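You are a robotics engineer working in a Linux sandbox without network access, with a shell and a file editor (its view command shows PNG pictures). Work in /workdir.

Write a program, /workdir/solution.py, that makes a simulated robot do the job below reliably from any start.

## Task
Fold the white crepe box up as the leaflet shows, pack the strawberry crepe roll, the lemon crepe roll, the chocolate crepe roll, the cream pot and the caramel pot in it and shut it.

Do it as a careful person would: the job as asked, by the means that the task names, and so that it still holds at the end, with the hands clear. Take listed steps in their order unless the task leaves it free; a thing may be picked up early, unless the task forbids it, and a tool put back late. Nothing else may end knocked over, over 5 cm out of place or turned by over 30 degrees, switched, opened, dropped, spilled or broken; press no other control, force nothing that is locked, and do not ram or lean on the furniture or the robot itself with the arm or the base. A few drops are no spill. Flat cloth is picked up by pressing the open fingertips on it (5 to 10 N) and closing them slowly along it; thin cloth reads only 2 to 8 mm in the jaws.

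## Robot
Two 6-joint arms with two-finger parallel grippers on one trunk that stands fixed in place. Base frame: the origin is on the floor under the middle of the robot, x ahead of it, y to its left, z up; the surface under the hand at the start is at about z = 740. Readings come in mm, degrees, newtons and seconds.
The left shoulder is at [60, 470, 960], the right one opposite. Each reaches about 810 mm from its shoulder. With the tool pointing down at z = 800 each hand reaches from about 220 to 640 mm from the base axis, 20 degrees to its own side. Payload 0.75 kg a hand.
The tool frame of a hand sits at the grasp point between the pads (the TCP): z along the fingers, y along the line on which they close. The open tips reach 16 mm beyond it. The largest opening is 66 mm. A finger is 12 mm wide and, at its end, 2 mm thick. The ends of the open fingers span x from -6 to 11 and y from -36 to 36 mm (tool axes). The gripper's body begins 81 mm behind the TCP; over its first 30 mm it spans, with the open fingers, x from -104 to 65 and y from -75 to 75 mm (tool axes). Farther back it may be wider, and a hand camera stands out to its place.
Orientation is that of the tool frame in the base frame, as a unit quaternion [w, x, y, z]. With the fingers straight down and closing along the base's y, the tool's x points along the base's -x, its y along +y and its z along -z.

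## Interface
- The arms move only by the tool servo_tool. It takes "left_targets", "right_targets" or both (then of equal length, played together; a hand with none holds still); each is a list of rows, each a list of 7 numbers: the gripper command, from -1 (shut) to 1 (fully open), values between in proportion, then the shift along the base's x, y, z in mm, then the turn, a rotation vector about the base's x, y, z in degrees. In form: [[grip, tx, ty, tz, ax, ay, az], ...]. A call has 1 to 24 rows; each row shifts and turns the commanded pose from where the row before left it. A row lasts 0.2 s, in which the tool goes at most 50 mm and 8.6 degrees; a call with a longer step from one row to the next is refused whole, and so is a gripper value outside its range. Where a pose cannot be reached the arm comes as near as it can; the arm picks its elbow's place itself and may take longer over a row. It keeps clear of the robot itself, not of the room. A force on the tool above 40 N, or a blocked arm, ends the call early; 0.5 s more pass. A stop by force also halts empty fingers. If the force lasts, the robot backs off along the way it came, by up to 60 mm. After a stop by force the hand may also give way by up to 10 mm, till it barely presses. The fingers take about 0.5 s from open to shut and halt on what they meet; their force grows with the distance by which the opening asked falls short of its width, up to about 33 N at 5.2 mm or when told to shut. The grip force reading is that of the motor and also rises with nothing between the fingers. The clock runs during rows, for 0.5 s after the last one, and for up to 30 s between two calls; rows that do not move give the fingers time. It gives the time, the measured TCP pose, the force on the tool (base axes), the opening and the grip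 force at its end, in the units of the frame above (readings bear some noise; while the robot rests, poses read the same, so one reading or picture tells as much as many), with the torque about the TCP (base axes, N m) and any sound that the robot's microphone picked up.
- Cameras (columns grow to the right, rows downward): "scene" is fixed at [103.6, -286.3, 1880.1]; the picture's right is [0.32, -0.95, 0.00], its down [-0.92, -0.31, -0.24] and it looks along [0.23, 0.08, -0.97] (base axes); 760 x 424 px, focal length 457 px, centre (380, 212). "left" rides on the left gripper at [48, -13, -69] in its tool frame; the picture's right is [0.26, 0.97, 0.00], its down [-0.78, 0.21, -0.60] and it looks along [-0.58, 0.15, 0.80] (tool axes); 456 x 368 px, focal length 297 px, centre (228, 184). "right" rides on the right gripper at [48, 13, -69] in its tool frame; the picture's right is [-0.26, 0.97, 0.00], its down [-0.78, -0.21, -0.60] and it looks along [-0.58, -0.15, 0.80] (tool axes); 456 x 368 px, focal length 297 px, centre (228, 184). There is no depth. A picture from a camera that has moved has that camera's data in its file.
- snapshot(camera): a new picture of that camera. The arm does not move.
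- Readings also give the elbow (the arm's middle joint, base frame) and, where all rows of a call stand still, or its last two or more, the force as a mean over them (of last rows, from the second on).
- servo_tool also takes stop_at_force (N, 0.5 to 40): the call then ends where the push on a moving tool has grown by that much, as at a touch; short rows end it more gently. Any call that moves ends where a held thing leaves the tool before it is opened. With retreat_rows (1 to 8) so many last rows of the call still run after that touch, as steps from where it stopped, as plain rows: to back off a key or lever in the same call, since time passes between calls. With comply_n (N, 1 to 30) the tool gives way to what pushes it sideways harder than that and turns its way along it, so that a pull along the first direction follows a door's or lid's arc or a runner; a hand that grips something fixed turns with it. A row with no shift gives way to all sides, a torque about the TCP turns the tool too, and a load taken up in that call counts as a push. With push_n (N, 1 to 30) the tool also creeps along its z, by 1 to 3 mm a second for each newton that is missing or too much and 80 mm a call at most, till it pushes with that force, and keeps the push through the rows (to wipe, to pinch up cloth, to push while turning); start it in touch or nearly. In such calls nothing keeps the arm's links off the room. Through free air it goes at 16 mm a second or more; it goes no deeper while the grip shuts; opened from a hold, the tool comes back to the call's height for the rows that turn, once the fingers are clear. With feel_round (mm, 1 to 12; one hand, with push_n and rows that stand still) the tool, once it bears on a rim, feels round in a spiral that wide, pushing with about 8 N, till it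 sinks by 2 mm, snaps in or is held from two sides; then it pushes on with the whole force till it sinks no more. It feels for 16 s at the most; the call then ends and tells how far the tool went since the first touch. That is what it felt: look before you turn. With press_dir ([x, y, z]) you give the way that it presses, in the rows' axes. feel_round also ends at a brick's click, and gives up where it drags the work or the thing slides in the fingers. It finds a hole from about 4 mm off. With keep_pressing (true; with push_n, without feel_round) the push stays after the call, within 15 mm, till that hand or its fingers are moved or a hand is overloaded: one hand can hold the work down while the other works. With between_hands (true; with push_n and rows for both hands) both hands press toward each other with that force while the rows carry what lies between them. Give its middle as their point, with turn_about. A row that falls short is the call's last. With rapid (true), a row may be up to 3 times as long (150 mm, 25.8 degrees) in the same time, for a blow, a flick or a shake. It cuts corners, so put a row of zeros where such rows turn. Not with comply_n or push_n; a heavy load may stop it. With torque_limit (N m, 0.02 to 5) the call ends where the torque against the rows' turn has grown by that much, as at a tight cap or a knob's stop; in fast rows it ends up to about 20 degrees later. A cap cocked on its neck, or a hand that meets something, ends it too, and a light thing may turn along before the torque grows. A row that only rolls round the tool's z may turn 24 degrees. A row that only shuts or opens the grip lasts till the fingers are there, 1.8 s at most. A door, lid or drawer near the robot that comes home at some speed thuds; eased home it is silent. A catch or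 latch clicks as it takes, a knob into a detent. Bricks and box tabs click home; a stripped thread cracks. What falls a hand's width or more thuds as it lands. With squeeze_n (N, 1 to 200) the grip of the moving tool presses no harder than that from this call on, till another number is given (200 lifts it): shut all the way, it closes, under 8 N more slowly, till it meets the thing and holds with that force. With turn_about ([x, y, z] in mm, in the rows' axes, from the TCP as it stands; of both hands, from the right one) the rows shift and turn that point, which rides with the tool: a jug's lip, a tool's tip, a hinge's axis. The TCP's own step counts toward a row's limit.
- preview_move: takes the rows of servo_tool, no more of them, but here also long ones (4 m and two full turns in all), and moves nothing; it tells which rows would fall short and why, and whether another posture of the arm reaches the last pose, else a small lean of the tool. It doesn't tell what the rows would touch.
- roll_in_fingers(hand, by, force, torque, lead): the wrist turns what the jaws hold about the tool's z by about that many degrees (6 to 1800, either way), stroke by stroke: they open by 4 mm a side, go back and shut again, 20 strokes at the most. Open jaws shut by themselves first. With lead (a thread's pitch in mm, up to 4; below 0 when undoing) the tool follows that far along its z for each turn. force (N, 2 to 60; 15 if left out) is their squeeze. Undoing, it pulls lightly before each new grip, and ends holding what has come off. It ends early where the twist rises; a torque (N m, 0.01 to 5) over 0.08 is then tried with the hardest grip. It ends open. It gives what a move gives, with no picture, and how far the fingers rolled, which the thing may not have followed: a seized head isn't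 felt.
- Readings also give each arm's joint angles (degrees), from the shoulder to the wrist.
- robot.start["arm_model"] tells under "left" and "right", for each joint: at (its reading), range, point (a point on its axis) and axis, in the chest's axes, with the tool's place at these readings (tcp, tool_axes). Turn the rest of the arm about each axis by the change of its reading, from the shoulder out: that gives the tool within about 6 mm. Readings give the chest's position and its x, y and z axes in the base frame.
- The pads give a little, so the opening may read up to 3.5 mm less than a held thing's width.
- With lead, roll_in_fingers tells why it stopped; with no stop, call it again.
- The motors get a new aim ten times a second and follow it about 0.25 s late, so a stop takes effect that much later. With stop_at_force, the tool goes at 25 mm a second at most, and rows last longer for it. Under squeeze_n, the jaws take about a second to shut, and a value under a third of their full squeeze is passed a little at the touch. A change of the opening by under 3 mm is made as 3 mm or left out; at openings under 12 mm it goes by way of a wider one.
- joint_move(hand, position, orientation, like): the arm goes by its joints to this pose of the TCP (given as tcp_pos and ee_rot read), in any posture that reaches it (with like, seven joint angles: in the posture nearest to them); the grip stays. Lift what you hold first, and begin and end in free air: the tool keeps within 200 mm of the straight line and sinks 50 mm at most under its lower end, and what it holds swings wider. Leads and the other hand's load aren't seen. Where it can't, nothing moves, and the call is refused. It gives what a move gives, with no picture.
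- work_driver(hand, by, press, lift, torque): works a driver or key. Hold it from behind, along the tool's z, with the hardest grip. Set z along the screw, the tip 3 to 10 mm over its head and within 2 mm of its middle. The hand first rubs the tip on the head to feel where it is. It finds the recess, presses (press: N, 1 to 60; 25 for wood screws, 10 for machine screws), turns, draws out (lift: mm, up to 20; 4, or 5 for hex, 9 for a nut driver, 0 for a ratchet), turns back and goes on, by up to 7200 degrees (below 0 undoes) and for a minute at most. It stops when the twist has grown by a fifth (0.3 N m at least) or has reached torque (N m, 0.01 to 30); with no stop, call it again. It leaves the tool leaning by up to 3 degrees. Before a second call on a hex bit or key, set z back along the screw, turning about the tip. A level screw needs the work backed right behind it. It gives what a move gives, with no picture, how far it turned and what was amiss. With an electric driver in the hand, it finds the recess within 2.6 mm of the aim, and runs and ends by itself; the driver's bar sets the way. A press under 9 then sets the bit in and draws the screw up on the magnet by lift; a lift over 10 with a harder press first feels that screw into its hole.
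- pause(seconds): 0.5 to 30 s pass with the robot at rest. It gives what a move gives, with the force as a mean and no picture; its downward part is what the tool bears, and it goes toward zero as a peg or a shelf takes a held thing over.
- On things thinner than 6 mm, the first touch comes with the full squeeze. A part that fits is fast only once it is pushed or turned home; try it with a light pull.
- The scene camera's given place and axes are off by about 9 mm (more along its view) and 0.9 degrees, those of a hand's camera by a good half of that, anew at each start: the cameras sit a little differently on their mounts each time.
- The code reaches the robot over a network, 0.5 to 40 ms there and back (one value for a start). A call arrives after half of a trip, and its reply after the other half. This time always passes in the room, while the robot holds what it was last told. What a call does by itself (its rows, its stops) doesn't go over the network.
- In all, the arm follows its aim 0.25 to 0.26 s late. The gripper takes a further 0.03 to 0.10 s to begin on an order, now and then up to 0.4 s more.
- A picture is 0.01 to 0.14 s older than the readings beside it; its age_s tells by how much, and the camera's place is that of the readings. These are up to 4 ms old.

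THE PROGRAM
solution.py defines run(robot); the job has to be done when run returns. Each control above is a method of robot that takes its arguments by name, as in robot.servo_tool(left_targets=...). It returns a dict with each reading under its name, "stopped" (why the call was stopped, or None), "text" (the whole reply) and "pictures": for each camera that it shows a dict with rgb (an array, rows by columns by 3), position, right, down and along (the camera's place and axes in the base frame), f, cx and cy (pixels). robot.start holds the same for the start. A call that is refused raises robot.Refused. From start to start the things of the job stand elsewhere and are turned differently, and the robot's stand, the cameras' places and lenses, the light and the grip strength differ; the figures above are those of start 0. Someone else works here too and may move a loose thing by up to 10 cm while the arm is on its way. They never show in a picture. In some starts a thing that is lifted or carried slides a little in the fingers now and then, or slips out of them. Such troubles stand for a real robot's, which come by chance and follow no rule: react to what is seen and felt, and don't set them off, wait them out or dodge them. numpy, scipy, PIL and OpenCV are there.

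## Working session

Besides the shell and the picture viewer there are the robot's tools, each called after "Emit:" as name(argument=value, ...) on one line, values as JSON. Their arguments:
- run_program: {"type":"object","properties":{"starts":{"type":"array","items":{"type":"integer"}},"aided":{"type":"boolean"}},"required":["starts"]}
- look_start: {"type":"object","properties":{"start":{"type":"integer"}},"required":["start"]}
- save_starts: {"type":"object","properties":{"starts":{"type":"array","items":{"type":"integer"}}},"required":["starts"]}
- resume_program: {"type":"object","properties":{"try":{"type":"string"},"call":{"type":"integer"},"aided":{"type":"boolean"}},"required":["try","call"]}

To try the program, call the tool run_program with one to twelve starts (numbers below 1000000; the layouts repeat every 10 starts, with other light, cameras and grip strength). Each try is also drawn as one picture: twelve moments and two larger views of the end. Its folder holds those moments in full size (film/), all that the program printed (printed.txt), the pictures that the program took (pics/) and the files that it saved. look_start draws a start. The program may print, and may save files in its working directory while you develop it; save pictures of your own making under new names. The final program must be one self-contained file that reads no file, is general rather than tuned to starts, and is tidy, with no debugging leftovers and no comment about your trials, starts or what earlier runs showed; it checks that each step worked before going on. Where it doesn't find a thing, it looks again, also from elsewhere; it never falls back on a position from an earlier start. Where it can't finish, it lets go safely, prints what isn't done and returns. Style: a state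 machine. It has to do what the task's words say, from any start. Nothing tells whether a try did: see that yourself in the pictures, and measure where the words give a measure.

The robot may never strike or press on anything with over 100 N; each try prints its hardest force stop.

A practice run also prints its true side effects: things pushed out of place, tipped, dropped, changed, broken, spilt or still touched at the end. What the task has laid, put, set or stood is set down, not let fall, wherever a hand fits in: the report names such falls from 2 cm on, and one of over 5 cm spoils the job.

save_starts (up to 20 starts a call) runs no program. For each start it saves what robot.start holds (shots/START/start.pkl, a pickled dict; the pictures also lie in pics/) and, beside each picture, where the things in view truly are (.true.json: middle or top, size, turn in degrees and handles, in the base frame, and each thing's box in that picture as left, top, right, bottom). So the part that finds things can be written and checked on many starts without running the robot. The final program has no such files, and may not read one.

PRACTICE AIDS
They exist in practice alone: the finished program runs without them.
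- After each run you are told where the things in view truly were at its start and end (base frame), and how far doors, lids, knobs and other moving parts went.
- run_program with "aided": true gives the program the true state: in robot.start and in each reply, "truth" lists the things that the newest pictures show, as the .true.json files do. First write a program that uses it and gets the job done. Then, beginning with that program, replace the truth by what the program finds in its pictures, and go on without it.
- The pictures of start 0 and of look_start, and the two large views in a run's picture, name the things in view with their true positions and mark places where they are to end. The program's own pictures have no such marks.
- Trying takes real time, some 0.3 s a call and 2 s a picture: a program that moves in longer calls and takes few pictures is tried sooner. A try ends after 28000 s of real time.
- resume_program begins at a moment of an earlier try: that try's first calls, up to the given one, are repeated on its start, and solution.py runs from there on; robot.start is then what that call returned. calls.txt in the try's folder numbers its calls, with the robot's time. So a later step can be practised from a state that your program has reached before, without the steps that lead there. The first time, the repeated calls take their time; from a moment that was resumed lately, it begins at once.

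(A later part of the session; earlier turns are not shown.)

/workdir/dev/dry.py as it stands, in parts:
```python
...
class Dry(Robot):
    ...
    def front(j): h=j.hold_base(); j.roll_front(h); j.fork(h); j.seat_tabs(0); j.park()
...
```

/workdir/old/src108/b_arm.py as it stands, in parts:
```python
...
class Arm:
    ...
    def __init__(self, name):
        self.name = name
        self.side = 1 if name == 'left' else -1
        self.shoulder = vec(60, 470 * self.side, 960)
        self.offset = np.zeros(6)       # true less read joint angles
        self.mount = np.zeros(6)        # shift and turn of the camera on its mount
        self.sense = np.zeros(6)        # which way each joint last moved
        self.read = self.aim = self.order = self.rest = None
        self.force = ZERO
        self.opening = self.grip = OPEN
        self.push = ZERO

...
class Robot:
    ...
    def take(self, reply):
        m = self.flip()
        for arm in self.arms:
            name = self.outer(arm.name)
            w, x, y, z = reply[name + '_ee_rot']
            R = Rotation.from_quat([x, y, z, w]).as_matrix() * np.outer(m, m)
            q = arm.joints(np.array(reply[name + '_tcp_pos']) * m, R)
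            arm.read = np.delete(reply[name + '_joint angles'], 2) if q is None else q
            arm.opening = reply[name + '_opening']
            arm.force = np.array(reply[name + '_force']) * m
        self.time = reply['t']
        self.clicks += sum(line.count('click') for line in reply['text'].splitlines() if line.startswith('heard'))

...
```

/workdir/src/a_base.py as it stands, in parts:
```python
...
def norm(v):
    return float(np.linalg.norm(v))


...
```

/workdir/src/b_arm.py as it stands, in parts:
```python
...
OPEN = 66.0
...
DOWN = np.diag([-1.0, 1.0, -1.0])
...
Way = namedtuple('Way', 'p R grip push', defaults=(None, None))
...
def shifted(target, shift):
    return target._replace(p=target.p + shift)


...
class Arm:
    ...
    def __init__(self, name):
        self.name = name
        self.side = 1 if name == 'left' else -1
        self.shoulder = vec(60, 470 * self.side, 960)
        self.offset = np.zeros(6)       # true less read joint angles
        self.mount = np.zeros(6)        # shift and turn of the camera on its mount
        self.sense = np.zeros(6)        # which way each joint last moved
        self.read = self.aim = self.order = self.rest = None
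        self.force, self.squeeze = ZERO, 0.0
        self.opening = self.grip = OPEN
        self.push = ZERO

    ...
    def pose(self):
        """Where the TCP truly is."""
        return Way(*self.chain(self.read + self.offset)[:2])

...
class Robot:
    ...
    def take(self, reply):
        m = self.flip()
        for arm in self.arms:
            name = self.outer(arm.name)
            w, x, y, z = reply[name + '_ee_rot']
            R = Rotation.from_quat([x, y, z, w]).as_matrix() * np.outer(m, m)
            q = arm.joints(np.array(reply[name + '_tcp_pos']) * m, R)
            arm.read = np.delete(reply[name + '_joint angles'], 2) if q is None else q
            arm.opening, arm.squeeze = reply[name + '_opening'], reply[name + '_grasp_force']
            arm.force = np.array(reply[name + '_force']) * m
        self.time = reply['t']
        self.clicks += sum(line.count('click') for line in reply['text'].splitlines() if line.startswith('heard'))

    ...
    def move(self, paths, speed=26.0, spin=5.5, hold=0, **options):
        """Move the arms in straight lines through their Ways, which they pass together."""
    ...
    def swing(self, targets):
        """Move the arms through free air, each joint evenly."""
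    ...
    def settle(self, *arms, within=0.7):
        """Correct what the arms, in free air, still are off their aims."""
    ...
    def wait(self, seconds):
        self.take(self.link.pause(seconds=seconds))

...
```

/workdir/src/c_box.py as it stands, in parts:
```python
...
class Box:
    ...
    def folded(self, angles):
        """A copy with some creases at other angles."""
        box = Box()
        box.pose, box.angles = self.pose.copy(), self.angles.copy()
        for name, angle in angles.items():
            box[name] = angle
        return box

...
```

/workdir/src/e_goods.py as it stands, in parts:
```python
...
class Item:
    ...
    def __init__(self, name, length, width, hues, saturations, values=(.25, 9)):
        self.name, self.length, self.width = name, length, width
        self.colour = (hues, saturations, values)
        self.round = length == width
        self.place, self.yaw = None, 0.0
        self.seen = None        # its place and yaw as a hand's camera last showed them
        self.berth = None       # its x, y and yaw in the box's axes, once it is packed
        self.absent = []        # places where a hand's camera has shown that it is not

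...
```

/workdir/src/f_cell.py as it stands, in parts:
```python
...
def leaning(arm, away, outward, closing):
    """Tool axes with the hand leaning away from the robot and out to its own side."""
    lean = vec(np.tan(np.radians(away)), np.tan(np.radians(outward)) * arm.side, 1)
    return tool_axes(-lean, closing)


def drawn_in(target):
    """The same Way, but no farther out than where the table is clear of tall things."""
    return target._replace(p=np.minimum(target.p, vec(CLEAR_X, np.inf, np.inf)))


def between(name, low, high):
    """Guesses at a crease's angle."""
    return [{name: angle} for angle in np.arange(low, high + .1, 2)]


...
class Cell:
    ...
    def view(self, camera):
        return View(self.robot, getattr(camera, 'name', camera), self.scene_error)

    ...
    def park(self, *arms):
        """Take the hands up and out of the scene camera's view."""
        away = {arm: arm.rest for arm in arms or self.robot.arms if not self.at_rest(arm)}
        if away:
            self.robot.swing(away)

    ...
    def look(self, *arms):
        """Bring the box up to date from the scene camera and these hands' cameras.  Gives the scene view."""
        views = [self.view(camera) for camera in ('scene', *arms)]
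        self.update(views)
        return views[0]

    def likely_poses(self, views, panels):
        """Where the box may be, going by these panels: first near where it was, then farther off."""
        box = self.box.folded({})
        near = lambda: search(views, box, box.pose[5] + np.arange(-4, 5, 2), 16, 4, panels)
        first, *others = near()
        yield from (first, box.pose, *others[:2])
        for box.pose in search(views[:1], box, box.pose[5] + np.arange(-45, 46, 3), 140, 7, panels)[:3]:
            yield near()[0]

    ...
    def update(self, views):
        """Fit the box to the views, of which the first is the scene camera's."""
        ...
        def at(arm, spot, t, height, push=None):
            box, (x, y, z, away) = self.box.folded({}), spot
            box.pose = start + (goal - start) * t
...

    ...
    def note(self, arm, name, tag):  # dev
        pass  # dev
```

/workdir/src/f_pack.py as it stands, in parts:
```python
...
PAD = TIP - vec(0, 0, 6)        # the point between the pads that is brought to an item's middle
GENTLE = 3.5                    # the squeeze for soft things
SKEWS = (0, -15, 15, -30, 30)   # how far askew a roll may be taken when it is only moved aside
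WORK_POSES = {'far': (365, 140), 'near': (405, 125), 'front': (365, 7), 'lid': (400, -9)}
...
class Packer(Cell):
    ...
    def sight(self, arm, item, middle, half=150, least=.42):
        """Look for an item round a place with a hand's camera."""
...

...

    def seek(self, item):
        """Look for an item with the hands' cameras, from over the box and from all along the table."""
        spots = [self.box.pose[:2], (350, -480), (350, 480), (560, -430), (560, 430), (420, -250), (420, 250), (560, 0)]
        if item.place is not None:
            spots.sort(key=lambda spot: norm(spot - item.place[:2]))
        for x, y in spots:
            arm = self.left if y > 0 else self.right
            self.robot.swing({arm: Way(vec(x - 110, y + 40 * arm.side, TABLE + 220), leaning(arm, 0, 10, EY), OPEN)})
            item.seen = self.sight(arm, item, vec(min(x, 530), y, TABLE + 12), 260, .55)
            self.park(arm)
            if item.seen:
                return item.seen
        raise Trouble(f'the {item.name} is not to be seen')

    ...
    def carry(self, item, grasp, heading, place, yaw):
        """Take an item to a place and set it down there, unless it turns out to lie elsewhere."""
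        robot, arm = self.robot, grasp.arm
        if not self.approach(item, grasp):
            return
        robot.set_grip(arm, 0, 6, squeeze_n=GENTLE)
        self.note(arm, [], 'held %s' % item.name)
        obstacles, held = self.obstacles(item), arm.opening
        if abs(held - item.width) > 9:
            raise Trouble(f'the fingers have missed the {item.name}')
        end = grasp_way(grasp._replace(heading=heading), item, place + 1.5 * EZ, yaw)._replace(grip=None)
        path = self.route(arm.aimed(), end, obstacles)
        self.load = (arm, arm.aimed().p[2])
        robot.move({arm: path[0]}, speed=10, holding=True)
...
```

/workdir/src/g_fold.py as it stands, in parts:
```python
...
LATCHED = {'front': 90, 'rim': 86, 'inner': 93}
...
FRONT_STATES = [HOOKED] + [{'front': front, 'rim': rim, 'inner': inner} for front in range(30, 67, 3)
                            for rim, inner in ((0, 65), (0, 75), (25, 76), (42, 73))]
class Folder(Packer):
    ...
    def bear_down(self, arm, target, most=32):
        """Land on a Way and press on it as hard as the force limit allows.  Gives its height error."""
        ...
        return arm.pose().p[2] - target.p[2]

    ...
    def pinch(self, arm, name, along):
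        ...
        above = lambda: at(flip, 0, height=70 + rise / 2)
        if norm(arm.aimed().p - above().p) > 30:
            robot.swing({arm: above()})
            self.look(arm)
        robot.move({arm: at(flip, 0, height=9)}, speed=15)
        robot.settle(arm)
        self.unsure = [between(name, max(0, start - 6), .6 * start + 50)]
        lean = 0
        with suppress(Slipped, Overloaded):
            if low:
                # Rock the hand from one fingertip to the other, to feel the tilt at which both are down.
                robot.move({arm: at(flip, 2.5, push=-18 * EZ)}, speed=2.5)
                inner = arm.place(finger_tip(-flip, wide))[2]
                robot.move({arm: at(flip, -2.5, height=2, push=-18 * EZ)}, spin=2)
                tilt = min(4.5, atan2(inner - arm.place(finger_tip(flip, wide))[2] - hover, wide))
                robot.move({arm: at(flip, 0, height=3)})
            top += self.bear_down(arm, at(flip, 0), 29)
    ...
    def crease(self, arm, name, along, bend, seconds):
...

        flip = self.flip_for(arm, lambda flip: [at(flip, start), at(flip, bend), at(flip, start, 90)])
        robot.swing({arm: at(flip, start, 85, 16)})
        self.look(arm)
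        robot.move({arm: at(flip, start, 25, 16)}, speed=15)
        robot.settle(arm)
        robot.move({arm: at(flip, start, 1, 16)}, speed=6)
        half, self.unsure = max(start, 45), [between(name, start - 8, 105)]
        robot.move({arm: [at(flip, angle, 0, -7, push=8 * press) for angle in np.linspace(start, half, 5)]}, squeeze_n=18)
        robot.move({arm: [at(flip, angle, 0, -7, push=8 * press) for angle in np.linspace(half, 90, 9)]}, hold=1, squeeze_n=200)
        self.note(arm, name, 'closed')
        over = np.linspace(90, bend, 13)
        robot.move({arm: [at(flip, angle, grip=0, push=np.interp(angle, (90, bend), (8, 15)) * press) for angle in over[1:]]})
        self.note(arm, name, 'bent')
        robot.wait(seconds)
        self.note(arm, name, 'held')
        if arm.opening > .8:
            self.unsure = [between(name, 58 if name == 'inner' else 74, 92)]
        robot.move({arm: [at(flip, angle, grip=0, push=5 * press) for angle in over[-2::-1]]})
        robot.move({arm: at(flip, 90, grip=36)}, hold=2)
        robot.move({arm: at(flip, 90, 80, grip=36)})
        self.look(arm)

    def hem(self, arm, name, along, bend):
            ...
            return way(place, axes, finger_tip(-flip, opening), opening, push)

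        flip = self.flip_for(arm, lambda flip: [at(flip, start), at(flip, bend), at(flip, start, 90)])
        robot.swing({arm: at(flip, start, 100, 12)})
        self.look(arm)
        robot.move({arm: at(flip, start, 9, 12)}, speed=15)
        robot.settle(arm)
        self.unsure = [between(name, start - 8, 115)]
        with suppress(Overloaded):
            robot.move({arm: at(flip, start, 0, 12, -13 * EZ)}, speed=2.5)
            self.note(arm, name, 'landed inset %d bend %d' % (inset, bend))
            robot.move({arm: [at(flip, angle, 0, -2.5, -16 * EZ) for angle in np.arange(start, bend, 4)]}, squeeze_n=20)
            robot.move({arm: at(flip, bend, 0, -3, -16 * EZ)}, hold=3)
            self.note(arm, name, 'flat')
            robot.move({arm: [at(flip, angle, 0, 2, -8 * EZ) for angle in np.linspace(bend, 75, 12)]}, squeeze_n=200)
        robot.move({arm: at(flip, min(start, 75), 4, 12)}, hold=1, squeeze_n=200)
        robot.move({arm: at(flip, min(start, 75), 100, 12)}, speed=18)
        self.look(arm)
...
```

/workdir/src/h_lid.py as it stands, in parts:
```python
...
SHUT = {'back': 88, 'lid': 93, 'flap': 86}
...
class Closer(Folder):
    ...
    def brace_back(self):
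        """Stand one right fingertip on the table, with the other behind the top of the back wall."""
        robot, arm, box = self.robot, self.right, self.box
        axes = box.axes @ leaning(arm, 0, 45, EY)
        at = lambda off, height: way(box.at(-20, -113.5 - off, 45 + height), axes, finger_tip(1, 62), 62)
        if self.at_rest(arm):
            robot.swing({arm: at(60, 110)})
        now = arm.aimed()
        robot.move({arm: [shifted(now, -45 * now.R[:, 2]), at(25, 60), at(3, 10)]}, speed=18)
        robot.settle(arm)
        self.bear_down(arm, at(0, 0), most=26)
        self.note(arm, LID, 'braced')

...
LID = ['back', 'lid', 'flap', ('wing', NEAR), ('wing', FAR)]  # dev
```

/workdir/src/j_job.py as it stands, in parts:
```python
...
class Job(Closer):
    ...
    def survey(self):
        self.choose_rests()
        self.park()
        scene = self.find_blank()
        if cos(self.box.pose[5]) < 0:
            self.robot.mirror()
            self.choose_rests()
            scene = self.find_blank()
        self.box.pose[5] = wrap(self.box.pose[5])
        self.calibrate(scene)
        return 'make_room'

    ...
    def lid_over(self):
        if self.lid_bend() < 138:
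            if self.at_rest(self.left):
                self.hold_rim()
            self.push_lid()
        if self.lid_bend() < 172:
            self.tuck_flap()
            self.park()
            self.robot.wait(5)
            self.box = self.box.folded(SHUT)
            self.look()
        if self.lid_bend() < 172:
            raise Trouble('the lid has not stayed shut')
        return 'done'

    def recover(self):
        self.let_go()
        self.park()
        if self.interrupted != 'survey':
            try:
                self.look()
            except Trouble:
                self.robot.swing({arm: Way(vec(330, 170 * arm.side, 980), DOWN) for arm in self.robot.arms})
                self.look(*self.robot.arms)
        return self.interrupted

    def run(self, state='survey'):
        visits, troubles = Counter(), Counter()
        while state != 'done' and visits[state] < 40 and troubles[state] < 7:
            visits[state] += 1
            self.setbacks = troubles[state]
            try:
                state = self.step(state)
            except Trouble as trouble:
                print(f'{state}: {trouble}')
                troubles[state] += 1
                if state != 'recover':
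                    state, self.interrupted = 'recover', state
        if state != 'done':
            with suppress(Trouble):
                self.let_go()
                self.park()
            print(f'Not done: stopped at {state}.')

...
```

Emit:
run_program(starts=[6,3,12,30,4], aided=true)

```text
start 6: the program ran to its end; ended at 212 s after 103 calls; force stops 0; side effects: takeaway chocolate broken; picture: runs/118_start6/film.png
truly, at the start (base frame, mm): white crepe box middle [437.0, 29.0, 741.0], turned 175.0 degrees; strawberry crepe roll middle [337.0, 269.0, 750.0], turned 62.0 degrees; white crepe box inside top [437.0, 28.0, 743.0], turned 175.0 degrees; lemon crepe roll middle [553.0, 361.0, 750.0], turned 165.0 degrees; chocolate crepe roll middle [591.0, -385.0, 750.0], turned -9.0 degrees; cream pot middle [582.0, -525.0, 750.0], turned -39.0 degrees; caramel pot middle [443.0, -480.0, 750.0], turned -56.0 degrees; white crepe box lid middle [414.0, -231.0, 741.0], turned to 0.0 degrees (shut 90.0, open 0.0); white crepe box left lid wing middle [531.0, -245.0, 741.0], turned to 0.0 degrees (shut 90.0, open 0.0); white crepe box lid flap middle [403.0, -354.0, 741.0], turned to 0.0 degrees (shut 90.0, open 0.0); white crepe box back wall middle [425.0, -104.0, 741.0], turned to -0.0 degrees (shut 90.0, open 0.0); white crepe box right lid wing middle [296.0, -224.0, 741.0], turned to 0.0 degrees (shut 90.0, open 0.0); white crepe box left back ear middle [553.0, -114.0, 741.0], turned to 0.0 degrees (shut 90.0, open 0.0); white crepe box right side middle [310.0, 41.0, 741.0], turned to 0.0 degrees (shut 90.0, open 0.0); white crepe box right back ear middle [298.0, -91.0, 741.0], turned to 0.0 degrees (shut 90.0,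 open 0.0); white crepe box right front ear middle [322.0, 173.0, 741.0], turned to -0.0 degrees (shut 90.0, open 0.0)
truly, at the end (base frame, mm): white crepe box middle [437.0, 29.0, 741.0], turned 175.0 degrees; strawberry crepe roll middle [336.0, 268.0, 750.0], turned 62.0 degrees; white crepe box inside top [437.0, 28.0, 743.0], turned 175.0 degrees; lemon crepe roll middle [554.0, 363.0, 750.0], turned 164.0 degrees; chocolate crepe roll middle [593.0, -386.0, 750.0], turned -5.0 degrees; cream pot middle [582.0, -525.0, 750.0], turned -39.0 degrees; caramel pot middle [443.0, -480.0, 750.0], turned -56.0 degrees; white crepe box right lid wing middle [296.0, -224.0, 741.0], turned to 0.0 degrees (shut 90.0, open 0.0); white crepe box right front ear middle [322.0, 173.0, 741.0], turned to -0.0 degrees (shut 90.0, open 0.0); white crepe box right back ear middle [298.0, -91.0, 741.0], turned to 0.0 degrees (shut 90.0, open 0.0); white crepe box right side middle [310.0, 41.0, 741.0], turned to 0.0 degrees (shut 90.0, open 0.0)
truly, parts that move: white crepe box lid turns from 90 (shut) to 0 (open) degrees: 0 at the start, 0 to 0 on the way, 0 at the end; white crepe box left lid wing turns from 90 (shut) to 0 (open) degrees: 0 at the start, 0 to 0 on the way, 0 at the end; white crepe box lid flap turns from 90 (shut) to 0 (open) degrees: 0 at the start, 0 to 0 on the way, 0 at the end; white crepe box back wall turns from 90 (shut) to 0 (open) degrees: -0 at the start, -0 to -0 on the way, -0 at the end; white crepe box right lid wing turns from 90 (shut) to 0 (open) degrees: 0 at the start, 0 to 0 on the way, 0 at the end; white crepe box left back ear turns from 90 (shut) to 0 (open) degrees: 0 at the start, 0 to 0 on the way, 0 at the end; white crepe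 box right side turns from 90 (shut) to 0 (open) degrees: 0 at the start, 0 to 0 on the way, 0 at the end; white crepe box right back ear turns from 90 (shut) to 0 (open) degrees: 0 at the start, 0 to 0 on the way, 0 at the end

start 3: the program ran to its end; ended at 206 s after 107 calls; force stops 0; side effects: none; picture: runs/118_start3/film.png
truly, at the start (base frame, mm): white crepe box middle [446.0, 94.0, 741.0], turned -174.0 degrees; strawberry crepe roll middle [510.0, 460.0, 750.0], turned 2.0 degrees; white crepe box inside top [446.0, 93.0, 743.0], turned -174.0 degrees; lemon crepe roll middle [376.0, 347.0, 750.0], turned 18.0 degrees; chocolate crepe roll middle [641.0, -338.0, 750.0], turned 161.0 degrees; cream pot middle [482.0, -394.0, 750.0], turned 10.0 degrees; caramel pot middle [545.0, -498.0, 750.0], turned -169.0 degrees; white crepe box right side middle [319.0, 81.0, 741.0], turned to 0.0 degrees (shut 90.0, open 0.0); white crepe box right back ear middle [332.0, -51.0, 741.0], turned to 0.0 degrees (shut 90.0, open 0.0); white crepe box right lid wing middle [356.0, -181.0, 741.0], turned to 0.0 degrees (shut 90.0, open 0.0); white crepe box right front ear middle [305.0, 213.0, 741.0], turned to -0.0 degrees (shut 90.0, open 0.0); white crepe box back wall middle [460.0, -38.0, 741.0], turned to -0.0 degrees (shut 90.0, open 0.0); white crepe box front wall middle [433.0, 227.0, 741.0], turned to -0.0 degrees (shut 90.0, open 0.0); white crepe box lid middle [473.0, -166.0, 741.0], turned to 0.0 degrees (shut 90.0, open 0.0); white crepe box wall top middle [430.0, 257.0, 741.0], turned to -0.0 degrees (shut 90.0, open 0.0); white crepe box inner wall middle [427.0, 286.0, 741.0], turned to 0.0 degrees (shut 90.0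, open 0.0)
truly, at the end (base frame, mm): white crepe box middle [446.0, 94.0, 741.0], turned -174.0 degrees; strawberry crepe roll middle [506.0, 458.0, 750.0], turned 3.0 degrees; white crepe box inside top [446.0, 93.0, 743.0], turned -174.0 degrees; lemon crepe roll middle [377.0, 349.0, 750.0], turned 19.0 degrees; chocolate crepe roll middle [641.0, -340.0, 750.0], turned 162.0 degrees; cream pot middle [482.0, -394.0, 750.0], turned 10.0 degrees; caramel pot middle [545.0, -498.0, 750.0], turned -169.0 degrees; white crepe box right front ear middle [305.0, 213.0, 741.0], turned to -0.0 degrees (shut 90.0, open 0.0); white crepe box right lid wing middle [356.0, -181.0, 741.0], turned to 0.0 degrees (shut 90.0, open 0.0); white crepe box right side middle [319.0, 81.0, 741.0], turned to 0.0 degrees (shut 90.0, open 0.0); white crepe box right back ear middle [332.0, -51.0, 741.0], turned to 0.0 degrees (shut 90.0, open 0.0); white crepe box inner wall middle [427.0, 286.0, 741.0], turned to 0.0 degrees (shut 90.0, open 0.0); white crepe box wall top middle [430.0, 257.0, 741.0], turned to -0.0 degrees (shut 90.0, open 0.0); white crepe box front wall middle [433.0, 227.0, 741.0], turned to -0.0 degrees (shut 90.0, open 0.0)
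truly, parts that move: white crepe box right side turns from 90 (shut) to 0 (open) degrees: 0 at the start, 0 to 0 on the way, 0 at the end; white crepe box right back ear turns from 90 (shut) to 0 (open) degrees: 0 at the start, 0 to 0 on the way, 0 at the end; white crepe box right lid wing turns from 90 (shut) to 0 (open) degrees: 0 at the start, 0 to 0 on the way, 0 at the end; white crepe box right front ear turns from 90 (shut) to 0 (open) degrees: -0 at the start, -0 to -0 on the way, -0 at the end; white crepe box back wall turns from 90 (shut) to 0 (open) degrees: -0 at the start, -0 to -0 on the way, -0 at the end; white crepe box front wall turns from 90 (shut) to 0 (open) degrees: -0 at the start, -0 to -0 on the way, -0 at the end; white crepe box lid turns from 90 (shut) to 0 (open) degrees: 0 at the start, 0 to 0 on the way, 0 at the end; white crepe box wall top turns from 90 (shut) to 0 (open) degrees: -0 at the start, -0 to -0 on the way, -0 at the end

start 12: the program ran to its end; ended at 214 s after 108 calls; force stops 0; side effects: none; picture: runs/118_start12/film.png
truly, at the start (base frame, mm): white crepe box middle [447.0, -48.0, 741.0], turned 2.0 degrees; strawberry crepe roll middle [434.0, 433.0, 750.0], turned -143.0 degrees; white crepe box inside top [447.0, -47.0, 743.0], turned 2.0 degrees; lemon crepe roll middle [591.0, 417.0, 750.0], turned -131.0 degrees; chocolate crepe roll middle [347.0, -393.0, 750.0], turned -29.0 degrees; cream pot middle [345.0, -538.0, 750.0], turned 166.0 degrees; caramel pot middle [474.0, -521.0, 750.0], turned -147.0 degrees; white crepe box left front ear middle [325.0, -186.0, 741.0], turned to -0.0 degrees (shut 90.0, open 0.0); white crepe box wall top middle [454.0, -211.0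, 741.0], turned to -0.0 degrees (shut 90.0, open 0.0); white crepe box inner wall middle [455.0, -241.0, 741.0], turned to 0.0 degrees (shut 90.0, open 0.0); white crepe box front wall middle [453.0, -182.0, 741.0], turned to -0.0 degrees (shut 90.0, open 0.0); white crepe box left back ear middle [314.0, 79.0, 741.0], turned to 0.0 degrees (shut 90.0, open 0.0); white crepe box left side middle [319.0, -53.0, 741.0], turned to 0.0 degrees (shut 90.0, open 0.0); white crepe box back wall middle [442.0, 85.0, 741.0], turned to -0.0 degrees (shut 90.0, open 0.0); white crepe box left lid wing middle [319.0, 212.0, 741.0], turned to 0.0 degrees (shut 90.0, open 0.0); white crepe box right front ear middle [580.0, -176.0, 741.0], turned to -0.0 degrees (shut 90.0, open 0.0)
truly, at the end (base frame, mm): white crepe box middle [447.0, -48.0, 741.0], turned 2.0 degrees; strawberry crepe roll middle [433.0, 436.0, 750.0], turned -145.0 degrees; white crepe box inside top [447.0, -47.0, 743.0], turned 2.0 degrees; lemon crepe roll middle [589.0, 420.0, 750.0], turned -133.0 degrees; chocolate crepe roll middle [345.0, -391.0, 750.0], turned -28.0 degrees; cream pot middle [345.0, -538.0, 750.0], turned 166.0 degrees; caramel pot middle [474.0, -521.0, 750.0], turned -147.0 degrees; white crepe box left lid wing middle [319.0, 212.0, 741.0], turned to 0.0 degrees (shut 90.0, open 0.0); white crepe box left front ear middle [325.0, -186.0, 741.0], turned to -0.0 degrees (shut 90.0, open 0.0); white crepe box left back ear middle [314.0, 79.0, 741.0], turned to 0.0 degrees (shut 90.0, open 0.0); white crepe box left side middle [319.0, -53.0, 741.0], turned to 0.0 degrees (shut 90.0, open 0.0)
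truly, parts that move: white crepe box left front ear turns from 90 (shut) to 0 (open) degrees: -0 at the start, -0 to -0 on the way, -0 at the end; white crepe box wall top turns from 90 (shut) to 0 (open) degrees: -0 at the start, -0 to -0 on the way, -0 at the end; white crepe box inner wall turns from 90 (shut) to 0 (open) degrees: 0 at the start, 0 to 0 on the way, 0 at the end; white crepe box front wall turns from 90 (shut) to 0 (open) degrees: -0 at the start, -0 to -0 on the way, -0 at the end; white crepe box left back ear turns from 90 (shut) to 0 (open) degrees: 0 at the start, 0 to 0 on the way, 0 at the end; white crepe box left side turns from 90 (shut) to 0 (open) degrees: 0 at the start, 0 to 0 on the way, 0 at the end; white crepe box back wall turns from 90 (shut) to 0 (open) degrees: -0 at the start, -0 to -0 on the way, -0 at the end; white crepe box left lid wing turns from 90 (shut) to 0 (open) degrees: 0 at the start, 0 to 0 on the way, 0 at the end

start 30: the program ran to its end; ended at 220 s after 109 calls; force stops 0; side effects: none; picture: runs/118_start30/film.png
truly, at the start (base frame, mm): white crepe box middle [397.0, 154.0, 741.0], turned 178.0 degrees; strawberry crepe roll middle [451.0, 466.0, 750.0], turned -32.0 degrees; white crepe box inside top [397.0, 152.0, 743.0], turned 178.0 degrees; lemon crepe roll middle [654.0, 356.0, 750.0], turned -144.0 degrees; chocolate crepe roll middle [624.0, -430.0, 750.0], turned -144.0 degrees; cream pot middle [348.0, -395.0, 750.0], turned -99.0 degrees; caramel pot middle [328.0, -513.0, 750.0], turned -80.0 degrees; white crepe box lid flap middle [385.0, -231.0, 741.0], turned to 0.0 degrees (shut 90.0, open 0.0); white crepe box lid middle [389.0, -107.0, 741.0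], turned to 0.0 degrees (shut 90.0, open 0.0); white crepe box right side middle [269.0, 158.0, 741.0], turned to 0.0 degrees (shut 90.0, open 0.0); white crepe box right lid wing middle [271.0, -107.0, 741.0], turned to 0.0 degrees (shut 90.0, open 0.0); white crepe box back wall middle [393.0, 21.0, 741.0], turned to -0.0 degrees (shut 90.0, open 0.0); white crepe box right back ear middle [265.0, 25.0, 741.0], turned to 0.0 degrees (shut 90.0, open 0.0); white crepe box left lid wing middle [507.0, -115.0, 741.0], turned to 0.0 degrees (shut 90.0, open 0.0); white crepe box front wall middle [401.0, 287.0, 741.0], turned to -0.0 degrees (shut 90.0, open 0.0); white crepe box right front ear middle [273.0, 290.0, 741.0], turned to -0.0 degrees (shut 90.0, open 0.0)
truly, at the end (base frame, mm): white crepe box middle [397.0, 154.0, 741.0], turned 178.0 degrees; strawberry crepe roll middle [451.0, 466.0, 750.0], turned -32.0 degrees; white crepe box inside top [397.0, 152.0, 743.0], turned 178.0 degrees; lemon crepe roll middle [656.0, 353.0, 750.0], turned -144.0 degrees; chocolate crepe roll middle [627.0, -431.0, 750.0], turned -148.0 degrees; cream pot middle [348.0, -395.0, 750.0], turned -99.0 degrees; caramel pot middle [328.0, -513.0, 750.0], turned -80.0 degrees; white crepe box right lid wing middle [271.0, -107.0, 741.0], turned to 0.0 degrees (shut 90.0, open 0.0); white crepe box right front ear middle [273.0, 290.0, 741.0], turned to -0.0 degrees (shut 90.0, open 0.0); white crepe box lid flap middle [385.0, -231.0, 741.0], turned to 0.0 degrees (shut 90.0, open 0.0); white crepe box right side middle [269.0, 158.0, 741.0], turned to 0.0 degrees (shut 90.0, open 0.0); white crepe box lid middle [389.0, -107.0, 741.0], turned to 0.0 degrees (shut 90.0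, open 0.0); white crepe box right back ear middle [265.0, 25.0, 741.0], turned to 0.0 degrees (shut 90.0, open 0.0); white crepe box front wall middle [401.0, 287.0, 741.0], turned to -0.0 degrees (shut 90.0, open 0.0); white crepe box wall top middle [402.0, 317.0, 741.0], turned to -0.0 degrees (shut 90.0, open 0.0); white crepe box inner wall middle [403.0, 346.0, 741.0], turned to 0.0 degrees (shut 90.0, open 0.0)
truly, parts that move: white crepe box lid flap turns from 90 (shut) to 0 (open) degrees: 0 at the start, 0 to 0 on the way, 0 at the end; white crepe box lid turns from 90 (shut) to 0 (open) degrees: 0 at the start, 0 to 0 on the way, 0 at the end; white crepe box right side turns from 90 (shut) to 0 (open) degrees: 0 at the start, 0 to 0 on the way, 0 at the end; white crepe box right lid wing turns from 90 (shut) to 0 (open) degrees: 0 at the start, 0 to 0 on the way, 0 at the end; white crepe box back wall turns from 90 (shut) to 0 (open) degrees: -0 at the start, -0 to -0 on the way, -0 at the end; white crepe box right back ear turns from 90 (shut) to 0 (open) degrees: 0 at the start, 0 to 0 on the way, 0 at the end; white crepe box left lid wing turns from 90 (shut) to 0 (open) degrees: 0 at the start, 0 to 0 on the way, 0 at the end; white crepe box front wall turns from 90 (shut) to 0 (open) degrees: -0 at the start, -0 to -0 on the way, -0 at the end

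start 4: the program ran to its end; ended at 210 s after 112 calls; force stops 0; side effects: none; picture: runs/118_start4/film.png
truly, at the start (base frame, mm): white crepe box middle [465.0, 59.0, 741.0], turned -175.0 degrees; strawberry crepe roll middle [405.0, 439.0, 750.0], turned 113.0 degrees; white crepe box inside top [465.0, 57.0, 743.0], turned -175.0 degrees; lemon crepe roll middle [693.0, 336.0, 750.0], turned -178.0 degrees; chocolate crepe roll middle [404.0, -426.0, 750.0], turned -164.0 degrees; cream pot middle [303.0, -165.0, 750.0], turned -116.0 degrees; caramel pot middle [668.0, -333.0, 750.0], turned -6.0 degrees; white crepe box right front ear middle [325.0, 179.0, 741.0], turned to -0.0 degrees (shut 90.0, open 0.0); white crepe box right side middle [337.0, 47.0, 741.0], turned to 0.0 degrees (shut 90.0, open 0.0); white crepe box right back ear middle [350.0, -85.0, 741.0], turned to 0.0 degrees (shut 90.0, open 0.0); white crepe box front wall middle [452.0, 192.0, 741.0], turned to -0.0 degrees (shut 90.0, open 0.0); white crepe box wall top middle [449.0, 221.0, 741.0], turned to -0.0 degrees (shut 90.0, open 0.0); white crepe box inner wall middle [447.0, 250.0, 741.0], turned to 0.0 degrees (shut 90.0, open 0.0); white crepe box right lid wing middle [372.0, -216.0, 741.0], turned to 0.0 degrees (shut 90.0, open 0.0); white crepe box back wall middle [478.0, -74.0, 741.0], turned to -0.0 degrees (shut 90.0, open 0.0); white crepe box lid middle [490.0, -201.0, 741.0], turned to 0.0 degrees (shut 90.0, open 0.0)
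truly, at the end (base frame, mm): white crepe box middle [465.0, 59.0, 741.0], turned -175.0 degrees; strawberry crepe roll middle [406.0, 443.0, 750.0], turned 112.0 degrees; white crepe box inside top [465.0, 57.0, 743.0], turned -175.0 degrees; lemon crepe roll middle [690.0, 336.0, 750.0], turned -178.0 degrees; chocolate crepe roll middle [404.0, -426.0, 750.0], turned -164.0 degrees; cream pot middle [303.0, -165.0, 750.0], turned -116.0 degrees; caramel pot middle [668.0, -333.0, 750.0], turned -6.0 degrees; white crepe box right front ear middle [325.0, 179.0, 741.0], turned to -0.0 degrees (shut 90.0, open 0.0); white crepe box right lid wing middle [372.0, -216.0, 741.0], turned to 0.0 degrees (shut 90.0, open 0.0); white crepe box right back ear middle [350.0, -85.0, 741.0], turned to 0.0 degrees (shut 90.0, open 0.0); white crepe box right side middle [337.0, 47.0, 741.0], turned to 0.0 degrees (shut 90.0, open 0.0); white crepe box inner wall middle [447.0, 250.0, 741.0], turned to 0.0 degrees (shut 90.0, open 0.0); white crepe box wall top middle [449.0, 221.0, 741.0], turned to -0.0 degrees (shut 90.0, open 0.0); white crepe box front wall middle [452.0, 192.0, 741.0], turned to -0.0 degrees (shut 90.0, open 0.0)
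truly, parts that move: white crepe box right front ear turns from 90 (shut) to 0 (open) degrees: -0 at the start, -0 to -0 on the way, -0 at the end; white crepe box right side turns from 90 (shut) to 0 (open) degrees: 0 at the start, 0 to 0 on the way, 0 at the end; white crepe box right back ear turns from 90 (shut) to 0 (open) degrees: 0 at the start, 0 to 0 on the way, 0 at the end; white crepe box front wall turns from 90 (shut) to 0 (open) degrees: -0 at the start, -0 to -0 on the way, -0 at the end; white crepe box wall top turns from 90 (shut) to 0 (open) degrees: -0 at the start, -0 to -0 on the way, -0 at the end; white crepe box inner wall turns from 90 (shut) to 0 (open) degrees: 0 at the start, 0 to 0 on the way, 0 at the end; white crepe box right lid wing turns from 90 (shut) to 0 (open) degrees: 0 at the start, 0 to 0 on the way, 0 at the end; white crepe box back wall turns from 90 (shut) to 0 (open) degrees: -0 at the start, -0 to -0 on the way, -0 at the end
```

```bash
cd /workdir; grep -h "^S\|^no\|Error" runs/118_*/log.txt | sort -s -k2,2
```

```text
S 1 30.4:0.8 30.7:1.4 28.6:2.6 28.3:1.8 29.9:0.9 30.2:0.7 31.5:0.5 29.9:1.0 29.4:1.6 30.7:0.3 | 30.7:1.2 [434.0, 435.0, 783.0]
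S 1 30.4:0.7 30.7:1.2 31.0:0.4 29.4:1.3 29.8:0.9 30.1:1.0 29.4:1.1 29.1:1.9 29.4:1.8 30.1:1.1 | 30.1:0.7 [507.0, 458.0, 773.0]
S 1 30.6:1.1 29.8:1.2 26.6:11.1 30.1:1.3 29.5:1.6 30.0:1.4 25.6:4.7 29.1:1.4 30.3:1.0 26.2:3.1 | 29.1:5.7 [452.0, 466.0, 783.0]
S 1 26.8:2.4 30.4:0.7 28.1:2.2 29.6:1.3 28.3:2.6 30.7:1.0 26.3:0.3 28.3:2.8 29.6:1.6 30.2:1.4 | 29.9:1.3 [407.0, 443.0, 782.0]
S 1 25.1:1.8 28.8:1.8 24.4:12.0 24.2:7.2 28.5:1.1 26.5:2.1 28.1:1.4 26.9:2.5 29.0:0.5 26.9:3.0 | 26.9:2.6 [336.0, 268.0, 783.0]
S 2 28.1:2.9 29.1:1.7 28.1:3.0 29.6:1.5 29.4:1.6 27.6:3.0 29.4:1.9 26.0:2.9 26.5:3.2 28.6:2.3 | 28.6:1.8 [588.0, 419.0, 780.0]
S 2 27.5:3.5 25.0:2.2 26.6:3.1 26.6:3.5 25.6:4.5 28.2:1.6 24.6:1.3 27.8:1.6 26.2:3.3 25.3:3.6 | 25.6:4.3 [376.0, 349.0, 783.0]
S 2 27.8:4.6 27.8:4.2 27.8:4.3 28.9:2.5 30.8:1.1 30.4:1.7 28.6:2.9 28.8:3.1 28.9:3.1 26.1:0.6 | 26.6:3.3 [654.0, 355.0, 774.0]
S 2 27.3:2.9 27.6:3.4 27.8:3.1 29.4:1.3 26.3:4.5 27.3:3.6 26.5:3.4 29.1:1.7 25.2:2.0 28.1:1.3 | 28.6:0.3 [693.0, 336.0, 771.0]
S 2 27.8:2.5 26.9:4.5 27.8:2.8 29.4:1.1 26.0:2.6 28.5:1.6 28.3:1.4 26.7:3.0 25.3:3.4 28.1:1.9 | 28.1:1.0 [552.0, 363.0, 781.0]
S 3.5 28.6:2.2 26.8:4.2 26.8:4.5 25.7:4.7 26.5:3.9 25.2:4.8 25.7:3.6 27.0:2.3 25.2:4.3 25.2:4.6 | 25.2:4.0 [348.0, -391.0, 777.0]
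S 3.5 26.2:5.6 27.5:3.8 26.6:4.4 27.2:3.9 26.9:3.8 28.2:2.3 26.6:4.5 27.2:3.7 26.9:4.1 27.5:3.8 | 27.5:3.8 [640.0, -341.0, 775.0]
S 3.5 28.6:3.5 27.4:3.5 28.1:3.8 25.9:2.4 25.6:3.4 27.1:2.9 25.1:2.9 24.4:3.9 26.8:2.4 25.6:4.3 | 25.3:2.7 [625.0, -431.0, 778.0]
S 3.5 26.5:4.5 27.3:4.1 26.5:4.6 27.3:3.9 25.5:10.1 25.7:4.0 26.3:3.8 25.5:4.9 24.7:2.5 25.7:3.9 | 25.7:3.6 [405.0, -427.0, 777.0]
S 3.5 26.9:4.2 25.3:2.5 24.8:5.1 25.5:4.4 23.2:2.2 25.1:4.2 23.9:5.4 22.3:10.6 22.5:3.5 24.4:5.4 | 23.9:4.6 [592.0, -388.0, 778.0]
```

```bash
cd /workdir; cp -r src old/src110; python3 - <<'E'
def sub(p,*pairs):
    p='src/'+p; s=open(p).read()
    for a,b in zip(pairs[::2],pairs[1::2]):
        assert s.count(a)==1,(p,a,s.count(a)); s=s.replace(a,b)
    open(p,'w').write(s)
sub('b_arm.py',"self.force, self.squeeze = ZERO, 0.0","self.force = ZERO",
 "arm.opening, arm.squeeze = reply[name + '_opening'], reply[name + '_grasp_force']","arm.opening = reply[name + '_opening']")
sub('e_goods.py',"""        self.round = length == width
""","""        self.round = length == width
        self.squeeze = 3.5 if self.round else 2.0       # the rolls dent easily
""")
sub('f_pack.py',"""GENTLE = 3.5                    # the squeeze for soft things
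""","","squeeze_n=GENTLE","squeeze_n=item.squeeze",
"""    def seek(self, item):
        \"\"\"Look for an item with the hands' cameras, from over the box and from all along the table.\"\"\"
        spots = [self.box.pose[:2], (350, -480), (350, 480), (560, -430), (560, 430), (420, -250), (420, 250), (560, 0)]
        if item.place is not None:
            spots.sort(key=lambda spot: norm(spot - item.place[:2]))
        for x, y in spots:
            arm = self.left if y > 0 else self.right
            self.robot.swing({arm: Way(vec(x - 110, y + 40 * arm.side, TABLE + 220), leaning(arm, 0, 10, EY), OPEN)})
            item.seen = self.sight(arm, item, vec(min(x, 530), y, TABLE + 12), 260, .55)
            self.park(arm)
            if item.seen:
                return item.seen
""","""    def glance(self, item, x, y, least):
        \"\"\"Look for an item round a spot on the table, from above it.\"\"\"
        arm, other = self.robot.arms if y > 0 else self.robot.arms[::-1]
        above = vec(np.clip(x - 110, 240, 450), y + (40 + 15 * self.setbacks) * arm.side, TABLE + 220)
        self.park(other)
        self.robot.swing({arm: Way(above, leaning(arm, 0, 10 + 4 * self.setbacks, EY), OPEN)})
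        return self.sight(arm, item, vec(min(x, 530), y, TABLE + 12), 260, least)

    def seek(self, item):
        \"\"\"Look for an item with the hands' cameras, from over the box and from all along the table.\"\"\"
        spots = [self.box.pose[:2], *product((350, 540), (0, -240, -480)), *product((350, 540), (240, 480))]
        if item.place is not None:
            spots.sort(key=lambda spot: norm(spot - item.place[:2]))
        for spot in spots:
            hint = self.glance(item, *spot, .25)
            item.seen = hint and self.glance(item, *hint[0][:2], .55)
            if item.seen:
                self.park()
                return item.seen
""")
sub('f_cell.py',"""    def likely_poses(self""","""    def inspect(self):
        \"\"\"Bring the box up to date from a free scene view and from the left hand's camera, held before its front.\"\"\"
        self.park()
        scene, arm = self.view('scene'), self.left
        place = self.box.pose[:3] + vec(30 * (self.setbacks % 3) - 110, 190, 200)
        self.robot.swing({arm: drawn_in(Way(np.maximum(place, 240 * EX - 100 * EY), leaning(arm, 0, 40, EY), OPEN))})
        near = self.view(arm)
        self.park()
        self.update([scene, near])

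    def likely_poses(self""")
sub('j_job.py',"""        self.park()
        if self.robot.clicks > self.clicks:
            self.box = self.box.folded({(name, side): 89 for name in ('side', 'front ear') for side in (NEAR, FAR)})
            self.unsure = [[LATCHED] + FRONT_STATES[1:]]
        self.look()
        if self.robot.clicks == self.clicks or self.box['front'] < 80:
""","""        tabs = self.robot.clicks - self.clicks
        if tabs:
            self.box = self.box.folded(LATCHED).folded(dict.fromkeys(product(('side', 'front ear'), (NEAR, FAR)), 89))
            self.unsure = [] if tabs > 1 else [[LATCHED] + FRONT_STATES[1:]]
        self.inspect()
        if not tabs or self.box['front'] < 80:
""","""            self.box = self.box.folded(SHUT)
            self.look()
""","""            self.box = self.box.folded(SHUT)
            self.inspect()
""","""        self.park()
        if self.interrupted != 'survey':
            try:
                self.look()
            except Trouble:
                self.robot.swing({arm: Way(vec(330, 170 * arm.side, 980), DOWN) for arm in self.robot.arms})
                self.look(*self.robot.arms)
        return""","""        if self.interrupted != 'survey':
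            self.inspect()
        return""")
sub('h_lid.py',"""        robot.move({arm: [shifted(now, -45 * now.R[:, 2]), at(25, 60), at(3, 10)]}, speed=18)
        robot.settle(arm)
        self.bear_down(arm, at(0, 0), most=26)
""","""        robot.move({arm: [shifted(now, -45 * now.R[:, 2]), at(30, 60), at(16, 9)]}, speed=18)
        robot.settle(arm)
        robot.move({arm: [at(15, 3), at(1, 2)]}, speed=3)
        self.note(arm, LID, 'behind')
        self.bear_down(arm, at(0, 0), most=24)
""")
sub('g_fold.py',"with suppress(Slipped, Overloaded):","with suppress(Trouble):",
"""        with suppress(Overloaded):
            robot.move({arm: at(flip, start, 0, 12""","""        with suppress(Trouble):
            robot.move({arm: at(flip, start, 0, 12""",
"""        robot.move({arm: [at(flip, angle, 0, -7, push=8 * press) for angle in np.linspace(start, half, 5)]}, squeeze_n=18)
        robot.move({arm: [at(flip, angle, 0, -7, push=8 * press) for angle in np.linspace(half, 90, 9)]}, hold=1, squeeze_n=200)
        self.note(arm, name, 'closed')
        over = np.linspace(90, bend, 13)
        robot.move({arm: [at(flip, angle, grip=0, push=np.interp(angle, (90, bend), (8, 15)) * press) for angle in over[1:]]})
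        self.note(arm, name, 'bent')
        robot.wait(seconds)
        self.note(arm, name, 'held')
        if arm.opening > .8:
            self.unsure = [between(name, 58 if name == 'inner' else 74, 92)]
        robot.move({arm: [at(flip, angle, grip=0, push=5 * press) for angle in over[-2::-1]]})
        robot.move({arm: at(flip, 90, grip=36)}, hold=2)
""","""        upright = lambda *angles: [at(flip, angle, 0, -7, push=8 * press) for angle in np.linspace(*angles)]
        over = np.linspace(90, bend, 13)
        with suppress(Trouble):
            robot.move({arm: upright(start, half, 5)}, squeeze_n=18)
            robot.move({arm: upright(half, 90, 9)}, hold=1, squeeze_n=200)
            self.note(arm, name, 'closed')
            robot.move({arm: [at(flip, angle, grip=0, push=np.interp(angle, (90, bend), (8, 15)) * press) for angle in over[1:]]})
            self.note(arm, name, 'bent')
            robot.wait(seconds)
            self.note(arm, name, 'held')
            if arm.opening > .8:
                self.unsure = [between(name, 58 if name == 'inner' else 74, 92)]
            robot.move({arm: [at(flip, angle, grip=0, push=5 * press) for angle in over[-2::-1]]})
        robot.move({arm: at(flip, 90, grip=36)}, hold=2, squeeze_n=200)
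""")
E
python3 tmp/lg.py 110_start30 780 900 '.' back,lid,flap | grep -v "^ *$" | sed -n '/pushed 150/,$p' | head -24; cat dev/dry.py | head -60; cat dev/load.py dev/core.py | head -60
```

```text
[817] pushed 150 r at [384 -68 829] err [4.6 -2.7 2.4] F [-6. -7.8 4.7] op 0 back=90 lid=50 flap=60.8
[821] over l at [402 78 915] err [1.2 1.5 -2.4] F [10 -9.7 0.4] op 58 back=90 lid=51 flap=60.8
[822] on l at [401 76 842] err [0.3 -0.4 -0.3] F [1.5 -1.8 4.6] op 58 back=90 lid=74 flap=60.8
[827] braced r at [384 -144 771] err [4. 0.7 8.4] F [-7.7 -9.8 30 ] op 64 back=90 lid=85 flap=50.7
[828] flap 80 l at [397 67 833] err [-3.9 -2.4 -3.4] F [8.6 -8.5 -3.2] op 47 back=90 lid=85 flap=50.6
[829] flap 116 l at [392 53 835] err [-8.5 -6.9 -1.6] F [2.2 -1.2 1.7] op 32 back=90 lid=85 flap=50.5
[830] down l at [395 56 815] err [-5.4 -8.9 5.9] F [-0.6 0.6 7.9] op 31 back=90 lid=87 flap=23.1
[831] released l at [400 79 815 ] err [-0.5 0.3 -0.9] F [-6.5 6.7 0.4] op 52 back=90 lid=87 flap=24.4
[832] pressed l at [398 85 795] err [-2.3 1.1 -1.4] F [5.2 -5.2 4.2] op 55 back=90 lid=88 flap=16.3
[833] home l at [399 84 794] err [-1.4 0.9 4.3] F [0. 0.6 15] op 57 back=90 lid=87 flap=20.3
[834] off l at [400 83 836] err [-0.3 -0.3 -3.7] F [1. -1.8 -5.7] op 58 back=86 lid=79 flap=34.1
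[837 t1239] look s0.84 box [403 -27 -1.3] [403, -32] 178 back=82/82 lid=60/59 flap=37/35
TROUBLE 837 lid_over
[837 t1239] box [403 -27 -1.3] [403, -32] 178 back=82/82 lid=60/59 flap=37/35
lid_over: the lid has not stayed shut
== recover call 837 t 1239 cpu 79
[840 t1243] look s0.86 box [399 -27 -1.5] [403, -32] 178 back=82/82 lid=60/59 flap=37/35
== lid_over call 840 t 1243 cpu 79
[844] over l at [402 61 920] err [-0. 0.6 -2.1] F [7.3 -9.5 -0.7] op 61 back=82 lid=59 flap=37.9
[845] on l at [406 63 849 ] err [4.1 2.5 1.3] F [0.3 2. 3.2] op 60 back=82 lid=78 flap=41.1
[851] braced r at [379 -161 771] err [3.3 0.2 8.5] F [-11 -11 33] op 64 back=90 lid=87 flap=32.1
[852] flap 80 l at [399 48 834] err [-2.7 -3.3 -2.7] F [8.5 -9.6 -3.8] op 46 back=90 lid=87 flap=31.3
[853] flap 116 l at [393 34 833] err [-8.2 -7.9 -3.5] F [3.9 -3.3 0.8] op 31 back=90 lid=87 flap=31.2
[854] down l at [395 39 813] err [-6.2 -7.5 3.9] F [-2.6 1.8 7.7] op 31 back=90 lid=87 flap=30.9
import sys; sys.path.insert(0,'/workdir/dev')
from core import *
import core
class Dry(Robot):
    def __init__(s,link):
        s.mirrored=False; s.left,s.right=s.arms=Arm('left'),Arm('right'); s.clicks=0; s.time=0; s.gap=(999,0); s.q3=999; s.hook=None; s.watch=False
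        for a in s.arms:
            a.read=a.aim=a.reach(Way(vec(250,600*a.side,1020),turn(34*a.side*EZ)@DOWN)); a.order=a.chain(a.aim)[:2]; a.rest=a.aimed()
    def play(s,steps,holding=False,**o):
        n=max(map(len,steps.values())); s.time+=n*.2+.5*(n//24+1)
        for i in range(n):
            for a,p in steps.items():
                q,g,push=p[min(i,len(p)-1)]
                if np.abs(q-a.aim).max()>40: print('  JUMP',a.name,(q-a.aim).round(),sys._getframe(2).f_code.co_name)
                a.read=a.aim=q; a.grip=g; a.opening=max(g,3) if not 40<g<49 else g+5; a.push=push; s.q3=min(s.q3,q[2])
            if s.watch and (i%3==0 or i==n-1) and norm(s.left.pose().p-s.right.pose().p)<300:
                s.gap=min(s.gap,(round(gap(s.left.solids(),s.right.solids())),sys._getframe(2).f_code.co_name))
    def wait(s,t): s.time+=t; s.clicks+=1
    def settle(s,*a,**k): s.time+=.7
core.Robot=Dry
LAST=[None]; _j=Arm.joints
def _joints(s,p,R): LAST[0]=_j(s,p,R); return LAST[0]
Arm.joints=_joints
Cell.variant=None
Folder.variant=lambda s,low:(5,12,16,5)
Cell.look=lambda s,*a: None
def job(x,y,yaw,angles):
    j=Job(None); j.box=Box(x,y,yaw).folded(angles); return j
def trial(label,pose,angles,f,within=14,watch=True):
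    bad=[]; x,y=WORK_POSES[pose]; info=''; q3=999
    for k,(dx,dy,yaw) in enumerate([(0,0,0)]+[(within*cos(a),within*sin(a),s*min(4,within/3)) for a in range(0,360,45) for s in (-1,1)]):
        j=job(x+dx,y+dy,yaw,angles); j.robot.watch=watch and k==0
        try: f(j)
        except Trouble as e: bad.append('(%d,%d,%d)'%(dx,dy,yaw)); why=str(e)+str(LAST[0] if LAST[0] is None else LAST[0].round())
        if k==0: info='t=%.0f gap %s q3 %.0f'%(j.robot.time,j.robot.gap,j.robot.q3)
    print(label,info,'FAIL '+' '.join(bad)+' '+why if bad else '')
S=lambda a,**k:{**{('side',s):a for s in(NEAR,FAR)},**k}
E=lambda a:{(n,s):a for n in('front ear','back ear') for s in(NEAR,FAR)}
UP={**S(88),**E(85),'front':90,'rim':81,'inner':98}
W={**UP,('wing',NEAR):92,('wing',FAR):92,'flap':66}
if __name__=='__main__':
    trial('sF pinch','far',{},lambda j:j.pinch(j.left,('side',FAR),-72))
    trial('sF pinch2','far',{('side',FAR):21},lambda j:j.pinch(j.left,('side',FAR),-72),22)
    trial('sF crease','far',{('side',FAR):34},lambda j:j.crease(j.left,('side',FAR),-72,141,20),22)
    trial('sN pinch','near',{},lambda j:j.pinch(j.left,('side',NEAR),72))
    trial('sN crease','near',{('side',NEAR):34},lambda j:j.crease(j.left,('side',NEAR),72,142,20),22)
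    trial('inner pinch','near',S(84),lambda j:j.pinch(j.left,'inner',-18))
    trial('inner crease','near',S(84,inner=30),lambda j:j.crease(j.left,'inner',-18,140,2),22)
    for sd in (NEAR,FAR): trial('ears %d'%sd,'front',S(78,inner=70),lambda j:j.fold_ears(sd))
    def front(j): h=j.hold_base(); j.roll_front(h); j.fork(h); j.seat_tabs(0); j.park()
    def hooked(j): h=j.hold_base(); j.fork(h); j.seat_tabs(0); j.park()
    trial('hooked','front',{**S(88),**E(86),**HOOKED},hooked,14)
    trial('drag','front',{},lambda j:j.drag(j.work_pose('far')),40)
    trial('drag2','front',UP,lambda j:j.drag(j.work_pose('lid')),20)
    trial('front','front',{**S(84,inner=70,front=36),**E(84)},front,20)
    for n,al in ((('wing',NEAR),-30),(('wing',FAR),20),('flap',0)):
        trial(f'{n} pinch','lid',UP,lambda j:j.pinch(j.right,n,al),22)
        trial(f'{n} hem','lid',{**UP,n:35},lambda j:j.hem(j.right,n,al,125 if n=='flap' else 170),22)
    trial('lift','lid',W,lambda j:(j.hold_rim(),j.lift_lid()),22)
    trial('shut','lid',{**W,'back':10,'lid':6},lambda j:(j.hold_rim(),j.push_lid(),j.tuck_flap(),j.park()),22)
import glob,os
def source():
    return '\n\n'.join(open(f).read() for f in sorted(glob.glob('/workdir/src/[a-z]_*.py')))
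def load(ns):
    for f in sorted(glob.glob('/workdir/src/[a-z]_*.py')): exec(compile(open(f).read(),f,'exec'),ns)
import sys; sys.path.insert(0,'/workdir/dev')
import load as _l; _l.load(globals())
import pickle,time
np.set_printoptions(precision=1,suppress=True,linewidth=200)
def draw(view,box,scale=1):
    im=cv2.resize(view.rgb[:,:,::-1],None,fx=scale,fy=scale,interpolation=cv2.INTER_CUBIC if scale>1 else cv2.INTER_AREA)
    for u in view.outline(box).pixels: cv2.circle(im,tuple(np.round((u+.5)*scale*4-2).astype(int)),3,(0,0,255),-1,cv2.LINE_AA,2)
    return im
def sheet(ims,cols,path='/workdir/tmp/m1.png'):
    h=max(i.shape[0] for i in ims);w=max(i.shape[1] for i in ims); M=np.zeros(((len(ims)+cols-1)//cols*h,cols*w,3),np.uint8)
    for k,i in enumerate(ims): r,c=divmod(k,cols); M[r*h:r*h+i.shape[0],c*w:c*w+i.shape[1]]=i
    cv2.imwrite(path,M)
class Fake:
    def __init__(s,start): s.start=start; s.pictures=start['pictures']
    def snapshot(s,camera): return {'pictures':s.pictures}
def cloud(parts):
    out=[]
    for solid,o,A in parts:
        c=solid.corners; P=np.vstack([c]+[(c[i]*(1-t)+c[k]*t)[None] for i in range(len(c)) for k in range(i) for t in (.25,.5,.75)])
        out.append(P@A.T+o)
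    return np.vstack(out)
def gap(pa,pb):
    ca,cb=cloud(pa),cloud(pb)
    return min(min(s.distance((cb-o)@A).min() for s,o,A in pa),min(s.distance((ca-o)@A).min() for s,o,A in pb))
```

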